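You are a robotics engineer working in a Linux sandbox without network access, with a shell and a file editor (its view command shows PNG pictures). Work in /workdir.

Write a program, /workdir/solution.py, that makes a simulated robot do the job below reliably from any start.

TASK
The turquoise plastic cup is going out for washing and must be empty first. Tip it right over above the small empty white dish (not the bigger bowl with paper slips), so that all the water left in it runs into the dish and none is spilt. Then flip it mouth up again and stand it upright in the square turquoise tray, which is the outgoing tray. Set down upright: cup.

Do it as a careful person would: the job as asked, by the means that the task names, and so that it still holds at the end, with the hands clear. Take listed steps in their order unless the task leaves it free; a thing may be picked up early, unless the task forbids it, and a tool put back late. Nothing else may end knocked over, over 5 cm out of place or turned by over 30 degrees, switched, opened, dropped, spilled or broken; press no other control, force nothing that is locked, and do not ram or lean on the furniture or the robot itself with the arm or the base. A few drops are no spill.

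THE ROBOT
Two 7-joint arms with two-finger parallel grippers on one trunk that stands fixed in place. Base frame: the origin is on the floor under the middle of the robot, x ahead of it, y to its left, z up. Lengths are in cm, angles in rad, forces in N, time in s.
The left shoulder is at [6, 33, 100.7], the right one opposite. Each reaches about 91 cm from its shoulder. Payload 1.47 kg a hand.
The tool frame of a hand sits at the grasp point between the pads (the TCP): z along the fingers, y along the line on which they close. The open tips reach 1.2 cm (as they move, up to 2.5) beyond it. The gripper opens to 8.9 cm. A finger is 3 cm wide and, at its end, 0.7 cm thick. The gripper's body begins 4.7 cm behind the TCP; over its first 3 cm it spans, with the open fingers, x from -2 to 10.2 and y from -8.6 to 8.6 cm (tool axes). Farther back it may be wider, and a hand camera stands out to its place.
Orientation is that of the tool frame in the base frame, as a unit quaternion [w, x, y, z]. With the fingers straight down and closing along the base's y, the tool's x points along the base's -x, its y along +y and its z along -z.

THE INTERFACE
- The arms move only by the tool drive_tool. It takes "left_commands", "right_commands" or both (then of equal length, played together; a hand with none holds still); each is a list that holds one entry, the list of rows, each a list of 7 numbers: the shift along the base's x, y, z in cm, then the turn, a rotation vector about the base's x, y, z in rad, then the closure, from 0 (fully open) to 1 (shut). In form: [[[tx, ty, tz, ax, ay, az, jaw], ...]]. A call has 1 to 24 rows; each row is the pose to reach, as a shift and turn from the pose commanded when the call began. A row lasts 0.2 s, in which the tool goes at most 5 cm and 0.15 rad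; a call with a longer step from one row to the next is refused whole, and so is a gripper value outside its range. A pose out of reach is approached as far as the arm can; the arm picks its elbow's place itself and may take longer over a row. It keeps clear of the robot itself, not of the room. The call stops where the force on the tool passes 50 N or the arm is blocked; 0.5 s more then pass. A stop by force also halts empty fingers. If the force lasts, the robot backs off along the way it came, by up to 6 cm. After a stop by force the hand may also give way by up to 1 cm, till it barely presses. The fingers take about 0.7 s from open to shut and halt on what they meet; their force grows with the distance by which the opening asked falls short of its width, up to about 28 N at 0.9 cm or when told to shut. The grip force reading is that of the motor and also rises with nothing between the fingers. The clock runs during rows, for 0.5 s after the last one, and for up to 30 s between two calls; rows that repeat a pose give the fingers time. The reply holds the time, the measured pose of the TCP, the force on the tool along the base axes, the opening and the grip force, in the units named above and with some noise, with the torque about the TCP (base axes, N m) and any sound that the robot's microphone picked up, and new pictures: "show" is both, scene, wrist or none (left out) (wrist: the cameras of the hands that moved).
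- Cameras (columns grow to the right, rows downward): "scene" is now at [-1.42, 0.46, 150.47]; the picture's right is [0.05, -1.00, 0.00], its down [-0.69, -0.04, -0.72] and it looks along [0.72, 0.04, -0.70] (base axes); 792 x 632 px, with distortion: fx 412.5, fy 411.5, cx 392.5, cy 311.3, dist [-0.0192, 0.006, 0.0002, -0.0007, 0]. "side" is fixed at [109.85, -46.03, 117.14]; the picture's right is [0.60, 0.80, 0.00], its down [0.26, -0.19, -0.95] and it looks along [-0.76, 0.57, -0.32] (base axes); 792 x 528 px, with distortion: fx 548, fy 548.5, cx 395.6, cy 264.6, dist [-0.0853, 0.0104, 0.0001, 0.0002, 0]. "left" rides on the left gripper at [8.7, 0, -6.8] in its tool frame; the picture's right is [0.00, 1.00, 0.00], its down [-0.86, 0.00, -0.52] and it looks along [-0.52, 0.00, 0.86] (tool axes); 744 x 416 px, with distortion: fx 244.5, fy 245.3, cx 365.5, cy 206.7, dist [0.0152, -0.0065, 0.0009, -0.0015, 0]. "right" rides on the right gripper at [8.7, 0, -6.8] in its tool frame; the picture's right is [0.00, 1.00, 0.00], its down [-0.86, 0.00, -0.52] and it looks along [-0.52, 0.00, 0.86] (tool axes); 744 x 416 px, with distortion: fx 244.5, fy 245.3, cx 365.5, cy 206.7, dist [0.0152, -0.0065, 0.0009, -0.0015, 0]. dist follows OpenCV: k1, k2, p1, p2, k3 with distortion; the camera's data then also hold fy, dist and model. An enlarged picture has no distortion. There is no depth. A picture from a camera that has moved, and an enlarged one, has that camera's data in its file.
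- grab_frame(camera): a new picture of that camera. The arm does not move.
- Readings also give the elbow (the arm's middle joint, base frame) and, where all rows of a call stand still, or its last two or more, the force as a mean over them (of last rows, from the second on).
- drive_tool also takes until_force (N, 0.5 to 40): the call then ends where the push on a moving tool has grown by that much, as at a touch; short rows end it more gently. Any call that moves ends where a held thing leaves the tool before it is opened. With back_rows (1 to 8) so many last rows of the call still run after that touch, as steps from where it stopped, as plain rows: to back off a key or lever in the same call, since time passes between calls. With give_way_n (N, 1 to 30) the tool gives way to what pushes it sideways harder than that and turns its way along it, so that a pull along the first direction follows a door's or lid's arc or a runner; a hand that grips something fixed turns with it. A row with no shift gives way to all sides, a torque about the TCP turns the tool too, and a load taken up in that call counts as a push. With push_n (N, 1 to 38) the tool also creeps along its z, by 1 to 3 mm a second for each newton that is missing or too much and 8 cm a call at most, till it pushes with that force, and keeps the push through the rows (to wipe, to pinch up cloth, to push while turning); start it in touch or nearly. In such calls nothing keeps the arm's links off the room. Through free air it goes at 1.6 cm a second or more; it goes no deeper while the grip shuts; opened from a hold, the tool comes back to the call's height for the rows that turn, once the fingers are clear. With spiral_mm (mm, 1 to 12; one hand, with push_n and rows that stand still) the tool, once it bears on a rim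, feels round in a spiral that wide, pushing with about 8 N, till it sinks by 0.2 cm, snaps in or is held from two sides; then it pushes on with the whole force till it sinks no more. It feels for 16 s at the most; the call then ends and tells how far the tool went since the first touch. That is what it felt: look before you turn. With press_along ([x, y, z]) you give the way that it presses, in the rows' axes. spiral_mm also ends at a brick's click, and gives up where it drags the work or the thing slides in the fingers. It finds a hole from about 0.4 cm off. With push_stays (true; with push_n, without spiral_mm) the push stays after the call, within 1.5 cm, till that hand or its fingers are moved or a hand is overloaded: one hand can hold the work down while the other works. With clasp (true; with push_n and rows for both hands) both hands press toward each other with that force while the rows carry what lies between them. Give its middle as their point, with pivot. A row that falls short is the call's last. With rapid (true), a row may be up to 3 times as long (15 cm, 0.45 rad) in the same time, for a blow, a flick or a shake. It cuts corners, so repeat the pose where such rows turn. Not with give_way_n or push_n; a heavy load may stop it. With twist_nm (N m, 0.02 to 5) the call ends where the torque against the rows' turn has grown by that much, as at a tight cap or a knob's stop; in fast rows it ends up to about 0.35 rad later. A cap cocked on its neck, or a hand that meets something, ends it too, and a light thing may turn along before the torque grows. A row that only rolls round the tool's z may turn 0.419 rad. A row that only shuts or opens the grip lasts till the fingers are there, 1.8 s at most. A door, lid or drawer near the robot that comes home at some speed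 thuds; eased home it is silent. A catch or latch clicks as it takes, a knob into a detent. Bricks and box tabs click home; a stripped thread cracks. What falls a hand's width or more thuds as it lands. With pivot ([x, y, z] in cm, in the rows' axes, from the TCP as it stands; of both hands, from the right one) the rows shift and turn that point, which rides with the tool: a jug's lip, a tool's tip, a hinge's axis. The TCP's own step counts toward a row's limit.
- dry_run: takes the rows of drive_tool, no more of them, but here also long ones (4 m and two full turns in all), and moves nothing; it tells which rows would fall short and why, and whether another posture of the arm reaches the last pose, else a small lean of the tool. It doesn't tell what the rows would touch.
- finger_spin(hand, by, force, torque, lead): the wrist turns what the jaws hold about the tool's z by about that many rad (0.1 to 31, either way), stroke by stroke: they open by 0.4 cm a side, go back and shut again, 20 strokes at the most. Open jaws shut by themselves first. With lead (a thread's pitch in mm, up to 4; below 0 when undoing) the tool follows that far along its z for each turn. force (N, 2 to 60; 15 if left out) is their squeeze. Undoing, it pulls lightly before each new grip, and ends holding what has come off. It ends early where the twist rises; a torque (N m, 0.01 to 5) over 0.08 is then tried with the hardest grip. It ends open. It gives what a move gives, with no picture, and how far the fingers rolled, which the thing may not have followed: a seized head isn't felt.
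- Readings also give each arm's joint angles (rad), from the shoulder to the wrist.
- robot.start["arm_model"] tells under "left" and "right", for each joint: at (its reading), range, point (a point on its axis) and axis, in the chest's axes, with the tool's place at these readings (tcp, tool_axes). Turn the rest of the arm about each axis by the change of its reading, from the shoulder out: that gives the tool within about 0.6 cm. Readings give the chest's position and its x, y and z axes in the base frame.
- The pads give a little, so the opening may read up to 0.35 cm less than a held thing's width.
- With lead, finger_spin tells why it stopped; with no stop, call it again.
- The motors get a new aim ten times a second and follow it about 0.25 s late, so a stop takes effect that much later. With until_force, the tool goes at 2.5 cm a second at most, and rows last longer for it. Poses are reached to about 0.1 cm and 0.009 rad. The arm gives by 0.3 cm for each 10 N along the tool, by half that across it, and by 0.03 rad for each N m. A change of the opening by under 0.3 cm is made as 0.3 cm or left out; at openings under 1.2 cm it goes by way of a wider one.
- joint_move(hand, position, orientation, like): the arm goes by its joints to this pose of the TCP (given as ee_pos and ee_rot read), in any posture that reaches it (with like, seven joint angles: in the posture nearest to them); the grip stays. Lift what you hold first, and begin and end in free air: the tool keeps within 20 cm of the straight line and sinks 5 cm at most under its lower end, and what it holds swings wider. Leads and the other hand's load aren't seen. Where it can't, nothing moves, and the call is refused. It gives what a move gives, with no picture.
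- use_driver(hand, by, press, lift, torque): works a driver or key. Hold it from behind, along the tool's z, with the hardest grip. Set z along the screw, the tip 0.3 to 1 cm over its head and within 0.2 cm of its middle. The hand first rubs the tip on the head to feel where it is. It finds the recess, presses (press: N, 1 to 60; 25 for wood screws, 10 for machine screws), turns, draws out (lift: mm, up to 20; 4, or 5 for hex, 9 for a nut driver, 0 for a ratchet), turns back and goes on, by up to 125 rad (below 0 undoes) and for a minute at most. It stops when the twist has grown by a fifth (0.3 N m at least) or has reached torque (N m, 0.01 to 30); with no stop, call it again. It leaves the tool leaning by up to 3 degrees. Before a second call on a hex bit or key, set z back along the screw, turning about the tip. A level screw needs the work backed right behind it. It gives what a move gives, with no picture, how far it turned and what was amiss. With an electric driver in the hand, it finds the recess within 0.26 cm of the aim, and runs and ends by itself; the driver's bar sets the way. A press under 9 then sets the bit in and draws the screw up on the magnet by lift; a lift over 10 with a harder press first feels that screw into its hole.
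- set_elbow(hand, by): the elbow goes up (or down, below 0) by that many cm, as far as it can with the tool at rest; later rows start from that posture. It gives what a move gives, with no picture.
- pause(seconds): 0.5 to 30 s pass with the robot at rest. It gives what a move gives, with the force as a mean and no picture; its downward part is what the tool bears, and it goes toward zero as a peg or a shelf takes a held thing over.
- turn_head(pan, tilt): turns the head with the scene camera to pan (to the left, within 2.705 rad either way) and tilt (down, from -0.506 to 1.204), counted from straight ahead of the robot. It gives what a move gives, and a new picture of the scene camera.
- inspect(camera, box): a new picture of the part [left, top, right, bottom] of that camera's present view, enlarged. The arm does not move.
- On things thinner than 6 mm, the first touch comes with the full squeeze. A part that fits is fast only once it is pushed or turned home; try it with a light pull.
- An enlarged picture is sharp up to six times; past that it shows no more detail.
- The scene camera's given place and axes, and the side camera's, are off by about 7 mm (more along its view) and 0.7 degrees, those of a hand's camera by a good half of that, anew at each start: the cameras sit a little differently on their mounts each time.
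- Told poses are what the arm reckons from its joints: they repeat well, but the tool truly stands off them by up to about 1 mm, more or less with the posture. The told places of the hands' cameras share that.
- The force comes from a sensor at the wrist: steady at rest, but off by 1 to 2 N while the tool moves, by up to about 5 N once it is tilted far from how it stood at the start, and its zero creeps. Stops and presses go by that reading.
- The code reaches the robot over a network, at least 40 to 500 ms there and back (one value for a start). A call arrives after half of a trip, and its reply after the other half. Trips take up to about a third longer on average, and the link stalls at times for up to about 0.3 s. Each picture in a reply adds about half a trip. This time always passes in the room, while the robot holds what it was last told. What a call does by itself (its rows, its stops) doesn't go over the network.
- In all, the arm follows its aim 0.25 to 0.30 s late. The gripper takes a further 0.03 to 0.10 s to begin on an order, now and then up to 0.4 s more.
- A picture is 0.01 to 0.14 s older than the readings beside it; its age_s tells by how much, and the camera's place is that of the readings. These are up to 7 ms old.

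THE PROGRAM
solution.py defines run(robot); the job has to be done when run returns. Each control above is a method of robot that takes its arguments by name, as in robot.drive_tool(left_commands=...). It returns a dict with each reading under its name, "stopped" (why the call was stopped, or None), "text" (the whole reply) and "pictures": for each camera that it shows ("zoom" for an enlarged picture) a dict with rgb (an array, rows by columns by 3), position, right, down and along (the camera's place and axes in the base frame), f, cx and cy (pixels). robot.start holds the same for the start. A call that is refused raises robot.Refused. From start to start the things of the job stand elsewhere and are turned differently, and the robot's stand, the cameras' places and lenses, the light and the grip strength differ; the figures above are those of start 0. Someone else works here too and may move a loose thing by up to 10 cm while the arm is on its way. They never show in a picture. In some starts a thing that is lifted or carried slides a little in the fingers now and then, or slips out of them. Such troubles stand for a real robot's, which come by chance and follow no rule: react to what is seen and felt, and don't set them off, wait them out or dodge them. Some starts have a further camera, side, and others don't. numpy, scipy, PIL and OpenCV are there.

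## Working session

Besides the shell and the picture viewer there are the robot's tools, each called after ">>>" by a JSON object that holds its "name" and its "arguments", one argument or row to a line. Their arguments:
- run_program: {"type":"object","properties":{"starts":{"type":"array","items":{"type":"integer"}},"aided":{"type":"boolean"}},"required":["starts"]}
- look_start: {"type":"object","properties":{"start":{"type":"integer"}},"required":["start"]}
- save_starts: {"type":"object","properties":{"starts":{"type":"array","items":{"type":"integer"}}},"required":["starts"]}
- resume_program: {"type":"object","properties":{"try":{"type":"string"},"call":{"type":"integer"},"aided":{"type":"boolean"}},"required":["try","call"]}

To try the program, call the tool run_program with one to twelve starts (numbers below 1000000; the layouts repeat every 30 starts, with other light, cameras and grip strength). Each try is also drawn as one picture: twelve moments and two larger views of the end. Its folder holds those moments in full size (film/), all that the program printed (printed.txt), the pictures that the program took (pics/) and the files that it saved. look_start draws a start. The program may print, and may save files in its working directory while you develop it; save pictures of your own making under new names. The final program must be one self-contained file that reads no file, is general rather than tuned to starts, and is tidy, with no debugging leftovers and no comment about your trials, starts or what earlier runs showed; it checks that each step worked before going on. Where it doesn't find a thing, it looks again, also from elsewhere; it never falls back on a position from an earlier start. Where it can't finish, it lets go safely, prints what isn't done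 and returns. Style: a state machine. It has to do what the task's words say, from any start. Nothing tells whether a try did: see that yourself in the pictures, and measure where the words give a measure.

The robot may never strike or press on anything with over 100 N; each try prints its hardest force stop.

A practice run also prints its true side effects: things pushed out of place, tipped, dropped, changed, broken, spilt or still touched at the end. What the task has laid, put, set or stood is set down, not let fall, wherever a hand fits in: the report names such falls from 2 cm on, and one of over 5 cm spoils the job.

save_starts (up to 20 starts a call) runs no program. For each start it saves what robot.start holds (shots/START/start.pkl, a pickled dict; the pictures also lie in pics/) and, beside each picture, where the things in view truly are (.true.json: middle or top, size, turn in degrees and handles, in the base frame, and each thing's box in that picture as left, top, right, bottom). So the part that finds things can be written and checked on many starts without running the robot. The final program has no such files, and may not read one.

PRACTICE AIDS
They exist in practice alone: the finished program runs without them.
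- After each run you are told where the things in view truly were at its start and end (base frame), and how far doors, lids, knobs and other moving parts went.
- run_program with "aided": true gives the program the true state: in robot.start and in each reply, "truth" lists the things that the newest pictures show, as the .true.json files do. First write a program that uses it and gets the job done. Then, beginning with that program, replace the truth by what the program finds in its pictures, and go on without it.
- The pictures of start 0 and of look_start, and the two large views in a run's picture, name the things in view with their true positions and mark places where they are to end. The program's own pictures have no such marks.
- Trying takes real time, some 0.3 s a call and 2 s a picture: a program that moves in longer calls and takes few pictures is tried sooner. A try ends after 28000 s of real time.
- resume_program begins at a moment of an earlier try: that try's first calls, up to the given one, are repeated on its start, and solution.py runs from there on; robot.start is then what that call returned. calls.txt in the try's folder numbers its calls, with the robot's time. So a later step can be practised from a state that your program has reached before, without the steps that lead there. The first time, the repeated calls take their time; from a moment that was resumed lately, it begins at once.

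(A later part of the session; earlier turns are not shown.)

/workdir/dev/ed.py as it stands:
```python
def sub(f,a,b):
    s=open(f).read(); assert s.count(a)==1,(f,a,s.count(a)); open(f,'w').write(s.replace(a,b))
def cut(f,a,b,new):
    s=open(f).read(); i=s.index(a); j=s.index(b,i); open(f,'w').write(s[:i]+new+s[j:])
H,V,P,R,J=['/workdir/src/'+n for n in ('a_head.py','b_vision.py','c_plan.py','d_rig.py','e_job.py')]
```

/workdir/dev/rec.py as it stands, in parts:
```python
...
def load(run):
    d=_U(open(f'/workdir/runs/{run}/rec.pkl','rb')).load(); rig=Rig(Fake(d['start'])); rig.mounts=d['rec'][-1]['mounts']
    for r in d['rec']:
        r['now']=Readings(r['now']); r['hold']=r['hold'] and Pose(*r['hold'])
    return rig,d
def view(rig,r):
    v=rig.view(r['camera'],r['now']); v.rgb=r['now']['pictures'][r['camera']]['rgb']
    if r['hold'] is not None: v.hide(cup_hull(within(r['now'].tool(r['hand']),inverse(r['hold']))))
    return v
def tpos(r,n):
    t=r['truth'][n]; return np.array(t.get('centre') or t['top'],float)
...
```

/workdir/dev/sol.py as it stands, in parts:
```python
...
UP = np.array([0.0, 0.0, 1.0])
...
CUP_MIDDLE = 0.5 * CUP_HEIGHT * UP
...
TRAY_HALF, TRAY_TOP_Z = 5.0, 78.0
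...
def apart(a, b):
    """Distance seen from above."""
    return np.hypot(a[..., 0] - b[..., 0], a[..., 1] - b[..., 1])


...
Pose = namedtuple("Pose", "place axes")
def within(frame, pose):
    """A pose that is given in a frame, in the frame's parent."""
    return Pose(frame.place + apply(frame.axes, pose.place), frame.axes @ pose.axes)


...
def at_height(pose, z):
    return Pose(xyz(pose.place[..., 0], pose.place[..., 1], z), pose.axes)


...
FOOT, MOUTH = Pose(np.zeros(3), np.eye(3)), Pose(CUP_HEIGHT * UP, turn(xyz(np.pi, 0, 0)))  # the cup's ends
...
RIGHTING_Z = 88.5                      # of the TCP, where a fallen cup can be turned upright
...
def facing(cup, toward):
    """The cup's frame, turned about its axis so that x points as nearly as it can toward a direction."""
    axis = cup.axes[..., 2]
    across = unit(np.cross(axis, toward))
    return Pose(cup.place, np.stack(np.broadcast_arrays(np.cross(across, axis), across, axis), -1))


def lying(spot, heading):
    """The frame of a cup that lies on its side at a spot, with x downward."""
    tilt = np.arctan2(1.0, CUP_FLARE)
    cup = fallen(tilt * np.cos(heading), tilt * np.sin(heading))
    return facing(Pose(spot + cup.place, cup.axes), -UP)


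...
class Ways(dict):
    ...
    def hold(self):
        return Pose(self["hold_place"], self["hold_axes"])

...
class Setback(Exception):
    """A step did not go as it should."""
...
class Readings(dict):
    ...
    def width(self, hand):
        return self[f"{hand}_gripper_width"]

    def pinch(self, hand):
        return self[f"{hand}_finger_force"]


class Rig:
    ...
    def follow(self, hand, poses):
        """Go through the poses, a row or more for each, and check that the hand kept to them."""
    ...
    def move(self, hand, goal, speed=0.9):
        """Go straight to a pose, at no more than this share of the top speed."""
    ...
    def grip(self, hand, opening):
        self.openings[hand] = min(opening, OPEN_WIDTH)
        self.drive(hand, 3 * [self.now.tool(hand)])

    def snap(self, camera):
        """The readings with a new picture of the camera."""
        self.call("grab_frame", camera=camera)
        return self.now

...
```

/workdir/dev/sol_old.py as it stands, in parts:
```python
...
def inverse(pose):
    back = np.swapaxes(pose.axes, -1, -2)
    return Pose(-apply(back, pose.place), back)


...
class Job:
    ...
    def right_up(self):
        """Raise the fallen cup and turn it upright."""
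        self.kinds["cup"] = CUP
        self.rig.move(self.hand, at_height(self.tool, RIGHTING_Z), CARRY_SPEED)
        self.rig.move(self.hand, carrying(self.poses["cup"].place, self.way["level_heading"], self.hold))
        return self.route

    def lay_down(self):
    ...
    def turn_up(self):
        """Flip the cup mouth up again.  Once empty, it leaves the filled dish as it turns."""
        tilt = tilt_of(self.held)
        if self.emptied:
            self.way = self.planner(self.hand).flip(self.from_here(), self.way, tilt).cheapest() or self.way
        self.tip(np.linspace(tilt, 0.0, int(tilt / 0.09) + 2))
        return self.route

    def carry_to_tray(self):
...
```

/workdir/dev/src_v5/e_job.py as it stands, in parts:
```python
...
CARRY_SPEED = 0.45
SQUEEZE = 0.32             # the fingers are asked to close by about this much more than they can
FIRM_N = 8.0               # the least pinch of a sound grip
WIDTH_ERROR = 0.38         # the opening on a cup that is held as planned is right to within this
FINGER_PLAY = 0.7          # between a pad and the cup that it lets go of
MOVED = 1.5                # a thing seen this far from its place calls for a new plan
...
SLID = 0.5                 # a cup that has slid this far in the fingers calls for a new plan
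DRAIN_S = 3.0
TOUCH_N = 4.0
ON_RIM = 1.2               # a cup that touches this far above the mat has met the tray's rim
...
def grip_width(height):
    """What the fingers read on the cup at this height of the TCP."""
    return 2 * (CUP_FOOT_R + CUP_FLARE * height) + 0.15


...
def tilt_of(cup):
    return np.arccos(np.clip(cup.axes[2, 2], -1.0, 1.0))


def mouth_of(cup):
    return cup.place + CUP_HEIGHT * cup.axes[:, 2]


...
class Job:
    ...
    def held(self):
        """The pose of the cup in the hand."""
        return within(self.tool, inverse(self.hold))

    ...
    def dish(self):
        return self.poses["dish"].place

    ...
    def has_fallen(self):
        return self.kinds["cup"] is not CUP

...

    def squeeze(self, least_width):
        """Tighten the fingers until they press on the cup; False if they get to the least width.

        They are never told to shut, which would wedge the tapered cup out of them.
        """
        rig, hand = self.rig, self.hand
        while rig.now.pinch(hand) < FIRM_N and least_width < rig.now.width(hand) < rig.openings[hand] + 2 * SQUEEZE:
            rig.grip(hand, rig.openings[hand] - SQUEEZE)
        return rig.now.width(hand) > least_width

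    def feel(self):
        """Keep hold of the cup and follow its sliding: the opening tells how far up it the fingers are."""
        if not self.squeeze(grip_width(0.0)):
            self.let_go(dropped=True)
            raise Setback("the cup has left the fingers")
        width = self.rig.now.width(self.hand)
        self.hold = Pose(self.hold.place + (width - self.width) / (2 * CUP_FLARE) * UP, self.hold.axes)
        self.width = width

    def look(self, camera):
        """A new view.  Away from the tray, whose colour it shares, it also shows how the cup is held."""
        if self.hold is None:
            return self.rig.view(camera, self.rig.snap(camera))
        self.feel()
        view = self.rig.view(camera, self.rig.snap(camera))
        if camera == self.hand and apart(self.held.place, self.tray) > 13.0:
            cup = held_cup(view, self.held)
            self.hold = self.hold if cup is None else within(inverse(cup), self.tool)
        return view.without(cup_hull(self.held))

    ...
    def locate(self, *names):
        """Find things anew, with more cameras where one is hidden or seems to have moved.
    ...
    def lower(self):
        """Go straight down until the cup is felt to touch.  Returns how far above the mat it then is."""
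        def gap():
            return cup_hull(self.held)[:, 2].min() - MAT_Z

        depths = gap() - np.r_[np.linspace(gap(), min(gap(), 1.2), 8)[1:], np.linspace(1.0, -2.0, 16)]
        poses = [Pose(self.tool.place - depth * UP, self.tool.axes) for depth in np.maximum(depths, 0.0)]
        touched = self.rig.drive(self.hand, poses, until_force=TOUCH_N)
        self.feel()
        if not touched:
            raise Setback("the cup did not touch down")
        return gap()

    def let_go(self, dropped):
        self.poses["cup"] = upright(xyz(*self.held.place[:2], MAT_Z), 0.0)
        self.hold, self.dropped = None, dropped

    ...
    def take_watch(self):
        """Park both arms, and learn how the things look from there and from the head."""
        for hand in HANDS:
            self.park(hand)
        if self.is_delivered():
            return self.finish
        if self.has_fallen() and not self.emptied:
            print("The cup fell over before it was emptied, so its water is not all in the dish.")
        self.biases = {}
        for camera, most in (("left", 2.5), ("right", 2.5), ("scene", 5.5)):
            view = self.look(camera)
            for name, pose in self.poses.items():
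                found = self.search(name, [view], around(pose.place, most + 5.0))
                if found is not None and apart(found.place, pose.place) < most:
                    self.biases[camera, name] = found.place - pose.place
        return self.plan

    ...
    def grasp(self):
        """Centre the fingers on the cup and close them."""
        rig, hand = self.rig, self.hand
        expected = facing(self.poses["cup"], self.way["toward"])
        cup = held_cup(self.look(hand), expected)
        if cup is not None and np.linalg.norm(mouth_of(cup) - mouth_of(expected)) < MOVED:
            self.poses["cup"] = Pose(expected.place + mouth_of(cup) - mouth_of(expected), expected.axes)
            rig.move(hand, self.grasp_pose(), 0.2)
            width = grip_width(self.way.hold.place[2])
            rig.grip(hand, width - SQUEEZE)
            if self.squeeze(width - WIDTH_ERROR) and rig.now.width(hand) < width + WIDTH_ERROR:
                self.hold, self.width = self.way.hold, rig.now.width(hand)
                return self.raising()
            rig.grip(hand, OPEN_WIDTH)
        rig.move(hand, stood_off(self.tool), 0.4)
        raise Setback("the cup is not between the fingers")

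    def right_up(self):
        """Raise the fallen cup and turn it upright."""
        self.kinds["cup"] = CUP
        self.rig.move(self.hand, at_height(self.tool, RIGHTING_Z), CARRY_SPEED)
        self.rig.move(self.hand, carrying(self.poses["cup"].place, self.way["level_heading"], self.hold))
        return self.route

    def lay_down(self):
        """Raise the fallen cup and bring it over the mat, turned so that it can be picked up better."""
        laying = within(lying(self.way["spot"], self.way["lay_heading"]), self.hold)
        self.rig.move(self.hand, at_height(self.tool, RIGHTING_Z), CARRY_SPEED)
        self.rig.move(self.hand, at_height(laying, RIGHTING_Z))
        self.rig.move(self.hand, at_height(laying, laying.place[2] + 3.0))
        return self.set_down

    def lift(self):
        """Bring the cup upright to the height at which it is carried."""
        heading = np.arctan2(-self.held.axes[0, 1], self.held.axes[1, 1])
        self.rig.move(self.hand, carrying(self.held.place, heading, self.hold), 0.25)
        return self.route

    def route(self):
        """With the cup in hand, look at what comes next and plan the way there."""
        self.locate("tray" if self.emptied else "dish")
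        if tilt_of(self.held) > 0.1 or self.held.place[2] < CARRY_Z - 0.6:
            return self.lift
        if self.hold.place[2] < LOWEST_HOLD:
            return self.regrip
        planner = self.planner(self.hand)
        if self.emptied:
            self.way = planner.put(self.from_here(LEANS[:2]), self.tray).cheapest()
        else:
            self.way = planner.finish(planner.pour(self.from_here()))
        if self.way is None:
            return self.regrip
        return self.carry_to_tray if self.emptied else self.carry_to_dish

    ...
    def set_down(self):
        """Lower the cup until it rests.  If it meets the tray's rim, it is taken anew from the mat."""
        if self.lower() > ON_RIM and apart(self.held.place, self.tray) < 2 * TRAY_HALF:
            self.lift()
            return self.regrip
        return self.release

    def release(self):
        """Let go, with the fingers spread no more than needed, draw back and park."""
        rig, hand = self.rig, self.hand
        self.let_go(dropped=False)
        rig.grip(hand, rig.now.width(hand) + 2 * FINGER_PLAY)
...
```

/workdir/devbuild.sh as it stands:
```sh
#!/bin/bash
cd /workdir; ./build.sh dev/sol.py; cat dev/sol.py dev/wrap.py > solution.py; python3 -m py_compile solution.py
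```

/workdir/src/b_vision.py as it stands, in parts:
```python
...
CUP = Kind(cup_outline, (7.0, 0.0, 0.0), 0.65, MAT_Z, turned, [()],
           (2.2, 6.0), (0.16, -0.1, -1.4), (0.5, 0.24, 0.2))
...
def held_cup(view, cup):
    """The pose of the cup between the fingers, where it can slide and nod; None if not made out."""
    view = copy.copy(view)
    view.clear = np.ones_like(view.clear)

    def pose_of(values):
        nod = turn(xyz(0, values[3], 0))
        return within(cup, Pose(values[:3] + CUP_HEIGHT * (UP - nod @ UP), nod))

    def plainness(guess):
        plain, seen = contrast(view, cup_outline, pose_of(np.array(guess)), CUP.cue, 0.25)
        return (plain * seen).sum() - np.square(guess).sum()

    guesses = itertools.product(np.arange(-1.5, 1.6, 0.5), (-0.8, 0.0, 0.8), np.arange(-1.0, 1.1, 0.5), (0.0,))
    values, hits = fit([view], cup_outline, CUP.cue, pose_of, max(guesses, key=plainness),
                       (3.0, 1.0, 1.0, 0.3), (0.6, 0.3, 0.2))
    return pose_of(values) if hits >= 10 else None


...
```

View /workdir/pics/a.png

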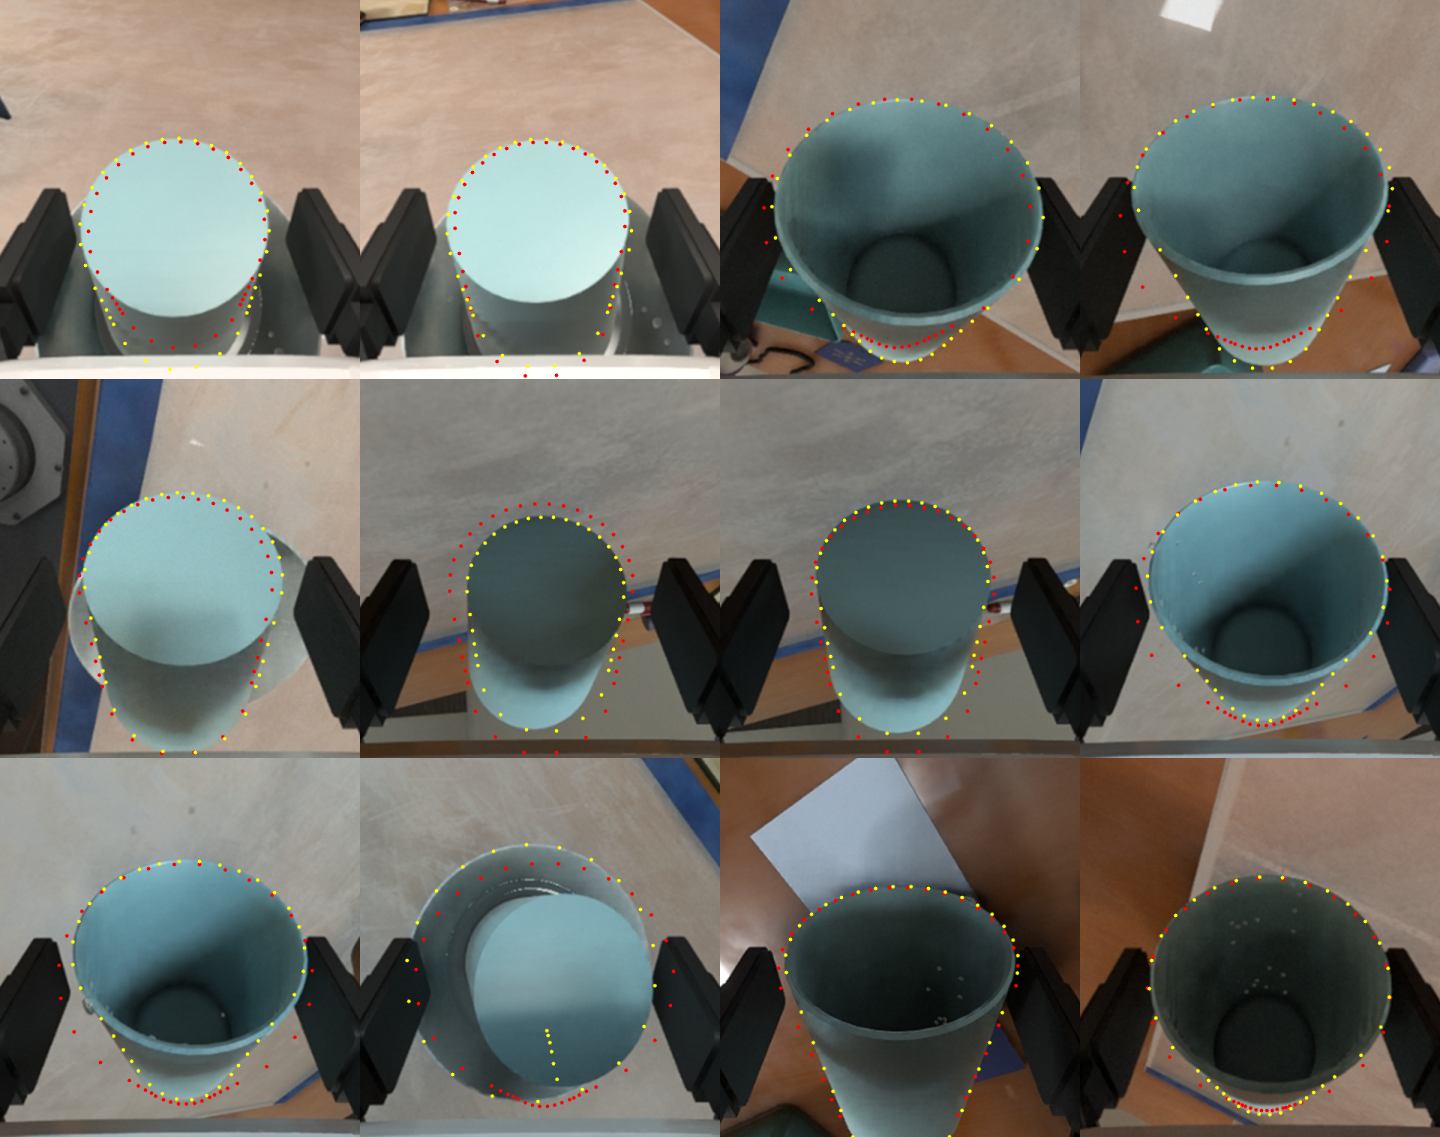

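```bash
cd /workdir/dev && python3 - <<'EOF'
from ed import *
sub(J,'''SQUEEZE = 0.32             # the fingers are asked to close by about this much more than they can
''','''SQUEEZE = 0.32             # the step by which the fingers tighten
BITE = 0.55                # on a tipped cup they are asked to close by this much more than they can
''')
sub(J,'''DRAIN_S = 3.0
''','''RIGHT_OVER = 2.5           # tipped this far, the cup holds no water
DRAIN_S = 3.0
''')
cut(J,'''    def squeeze(self, least_width):''','''        width = self.rig.now.width(self.hand)
        self.hold = Pose(''','''    def squeeze(self, least_width, bite=0.0):
        """Tighten the fingers until they press on the cup; False if they get to the least width.

        They are never told to shut, which would wedge the tapered cup out of them.
        """
        rig, hand = self.rig, self.hand
        while rig.now.width(hand) > least_width and rig.bite(hand) < bite + 2 * SQUEEZE:
            if rig.now.pinch(hand) > FIRM_N and rig.bite(hand) > bite:
                break
            rig.grip(hand, rig.openings[hand] - SQUEEZE)
        return rig.now.width(hand) > least_width

    def ease(self):
        """Go back to a light grip, which is enough while the upright cup hangs by its taper."""
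        if self.rig.bite(self.hand) > BITE:
            self.rig.grip(self.hand, self.rig.openings[self.hand] + SQUEEZE)

    def feel(self, bite=0.0):
        """Keep hold of the cup and follow its sliding: the opening tells how far up it the fingers are."""
        if not self.squeeze(grip_width(0.0), bite):
            self.emptied = self.emptied or tilt_of(self.held) > RIGHT_OVER
            self.let_go(dropped=True)
            raise Setback("the cup has left the fingers")
''')
sub(R,'''    def snap(self, camera):''','''    def bite(self, hand):
        """By how much more the fingers are asked to close than they have."""
        return self.now.width(hand) - self.openings[hand]

    def snap(self, camera):''')
sub(J,'''            self.feel()
            self.rig.follow(self.hand, [self.pour_pose''','''            self.feel(BITE)
            self.rig.follow(self.hand, [self.pour_pose''')
sub(J,'''        self.kinds["cup"] = CUP
        self.rig.move(self.hand, at_height(self.tool, RIGHTING_Z), CARRY_SPEED)
''','''        self.kinds["cup"] = CUP
        self.feel(BITE)
        self.rig.move(self.hand, at_height(self.tool, RIGHTING_Z), CARRY_SPEED)
''')
sub(J,'''        laying = within(lying(self.way["spot"], self.way["lay_heading"]), self.hold)
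''','''        self.feel(BITE)
        laying = within(lying(self.way["spot"], self.way["lay_heading"]), self.hold)
''')
sub(J,'''        self.locate("tray" if self.emptied else "dish")
''','''        self.ease()
        self.locate("tray" if self.emptied else "dish")
''')
sub(J,'''        if self.has_fallen() and not self.emptied:
            print("The cup fell over before it was emptied, so its water is not all in the dish.")
''','')
sub(J,'''            self.emptied = self.emptied or tilt_of(self.held) > RIGHT_OVER
''','''            self.emptied = self.emptied or tilt_of(self.held) > RIGHT_OVER
            if not self.emptied:
                print("The cup fell before it was right over, so water may have been spilt.")
''')
# the end of the cup that the hand's camera sees best
sub(J,'''        expected = facing(self.poses["cup"], self.way["toward"])
        cup = held_cup(self.look(hand), expected)
        if cup is not None and np.linalg.norm(mouth_of(cup) - mouth_of(expected)) < MOVED:
            self.poses["cup"] = Pose(expected.place + mouth_of(cup) - mouth_of(expected), expected.axes)
''','''        expected = facing(self.poses["cup"], self.way["toward"])
        cup = held_cup(self.look(hand), expected)
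        end = MOUTH if self.way.hold.place[2] > CUP_MIDDLE[2] else FOOT
        shift = np.inf if cup is None else within(cup, end).place - within(expected, end).place
        if np.linalg.norm(shift) < OFF_CENTRE:
            self.poses["cup"] = Pose(expected.place + shift, expected.axes)
''')
sub(J,'''FINGER_PLAY = 0.7 ''','''OFF_CENTRE = 1.8           # the most by which the open fingers are shifted to a cup between them
FINGER_PLAY = 0.7 ''')
sub(J,'''np.linspace(1.0, -2.0, 16)]''','''np.linspace(1.0, -3.0, 16)]''')
sub(J,'''        """Lower the cup until it rests.  If it meets the tray's rim, it is taken anew from the mat."""
        if self.lower() > ON_RIM and apart(self.held.place, self.tray) < 2 * TRAY_HALF:
            self.lift()
''','''        """Lower the cup until it rests.

        If it touches early at the tray, it has met the rim or hangs lower than was thought.
        It is then carried that much higher, and taken anew from the mat.
        """
        gap = self.lower()
        if gap > ON_RIM and apart(self.held.place, self.tray) < 2 * TRAY_HALF:
            self.hold = Pose(self.hold.place + gap * UP, self.hold.axes)
            self.lift()
''')
EOF
cd .. && ./devbuild.sh && grep -n "def lower" -A14 src/e_job.py
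```

```text
264:    def lower(self):
265-        """Go straight down until the cup is felt to touch.  Returns how far above the mat it then is."""
266-        def gap():
267-            return cup_hull(self.held)[:, 2].min() - MAT_Z
268-
269-        depths = gap() - np.r_[np.linspace(gap(), min(gap(), 1.2), 8)[1:], np.linspace(1.0, -3.0, 16)]
270-        poses = [Pose(self.tool.place - depth * UP, self.tool.axes) for depth in np.maximum(depths, 0.0)]
271-        touched = self.rig.drive(self.hand, poses, until_force=TOUCH_N)
272-        self.feel()
273-        if not touched:
274-            raise Setback("the cup did not touch down")
275-        return gap()
276-
277-    def let_go(self, dropped):
278-        self.poses["cup"] = upright(xyz(*self.held.place[:2], MAT_Z), 0.0)
```

```bash
cd /workdir/dev && python3 - <<'EOF'
from ed import *
sub(J,'''        self.ease()
        self.locate("tray" if''','''        self.locate("tray" if''')
sub(J,'''self.way["level_heading"], self.hold))
''','''self.way["level_heading"], self.hold))
        self.ease()
''')
sub(J,'''int(tilt / 0.09) + 2))
''','''int(tilt / 0.09) + 2))
        self.ease()
''')
sub(V,'''(-0.8, 0.0, 0.8), np.arange(-1.0, 1.1, 0.5), (0.0,))''','''(-0.8, 0.0, 0.8), np.arange(-2.5, 2.6, 0.5), (0.0,))''')
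EOF
cd .. && ./devbuild.sh && cd dev && cp src_v5/b_vision.py /tmp/bv_old.py && cat src_v5/[a-z]_*.py > sol_old.py && cat > t33.py <<'EOF'
from rec import *
import sol_old
D=[]
for run in sorted(glob.glob('/workdir/runs/01[1256]_start*')):
    run=run.split('/')[-1]; rig,d=load(run)
    for r in d['rec']:
        if r['camera']!=r['hand']: continue
        tool=r['now'].tool(r['hand'])
        if r['hold'] is not None: e=within(tool,inverse(r['hold']))
        elif r['state']=='grasp': e=facing(Pose(*r['poses']['cup']),tool.axes[:,2])
        else: continue
        if apart(e.place,r['places']['tray'])<13 and r['hold'] is not None: continue
        v=rig.view(r['camera'],r['now']); t0=time.process_time(); a=held_cup(v,e); t1=time.process_time()-t0; b=sol_old.held_cup(v,e)
        dd=np.nan if a is None or b is None else np.linalg.norm(mouth_of(a)-mouth_of(b)); D.append((dd,t1))
        if not dd<0.15: print(run,r['state'],a and a.place+a.axes@CUP_MIDDLE-tpos(r,'cup'),b and b.place+b.axes@CUP_MIDDLE-tpos(r,'cup'))
D=np.array(D); print(len(D),np.nanmean(D,0),np.nanmax(D,0))
EOF
python3 t33.py
```

```text
Traceback (most recent call last):
  File "/workdir/dev/t33.py", line 10, in <module>
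    elif r['state']=='grasp': e=facing(Pose(*r['poses']['cup']),tool.axes[:,2])
                                             ~^^^^^^^^^
KeyError: 'poses'
```

```bash
cd /workdir/dev && sed -i "s/elif r\['state'\]=='grasp': e=facing(Pose(\*r\['poses'\]\['cup'\]),tool.axes\[:,2\])/elif r['state']=='grasp': e=facing(Pose(*r['poses']['cup']) if 'poses' in r else upright(r['places']['cup'],0.0),tool.axes[:,2])/" t33.py && python3 t33.py
```

```text
015_start39 lift None None
016_start39 grasp [-0.13  0.29  0.05] [-0.13 -0.21 -0.17]
016_start39 grasp [-0.16  0.17  0.03] [-0.01 -0.07 -0.09]
129 [0.01 0.25] [0.54 0.33]
```

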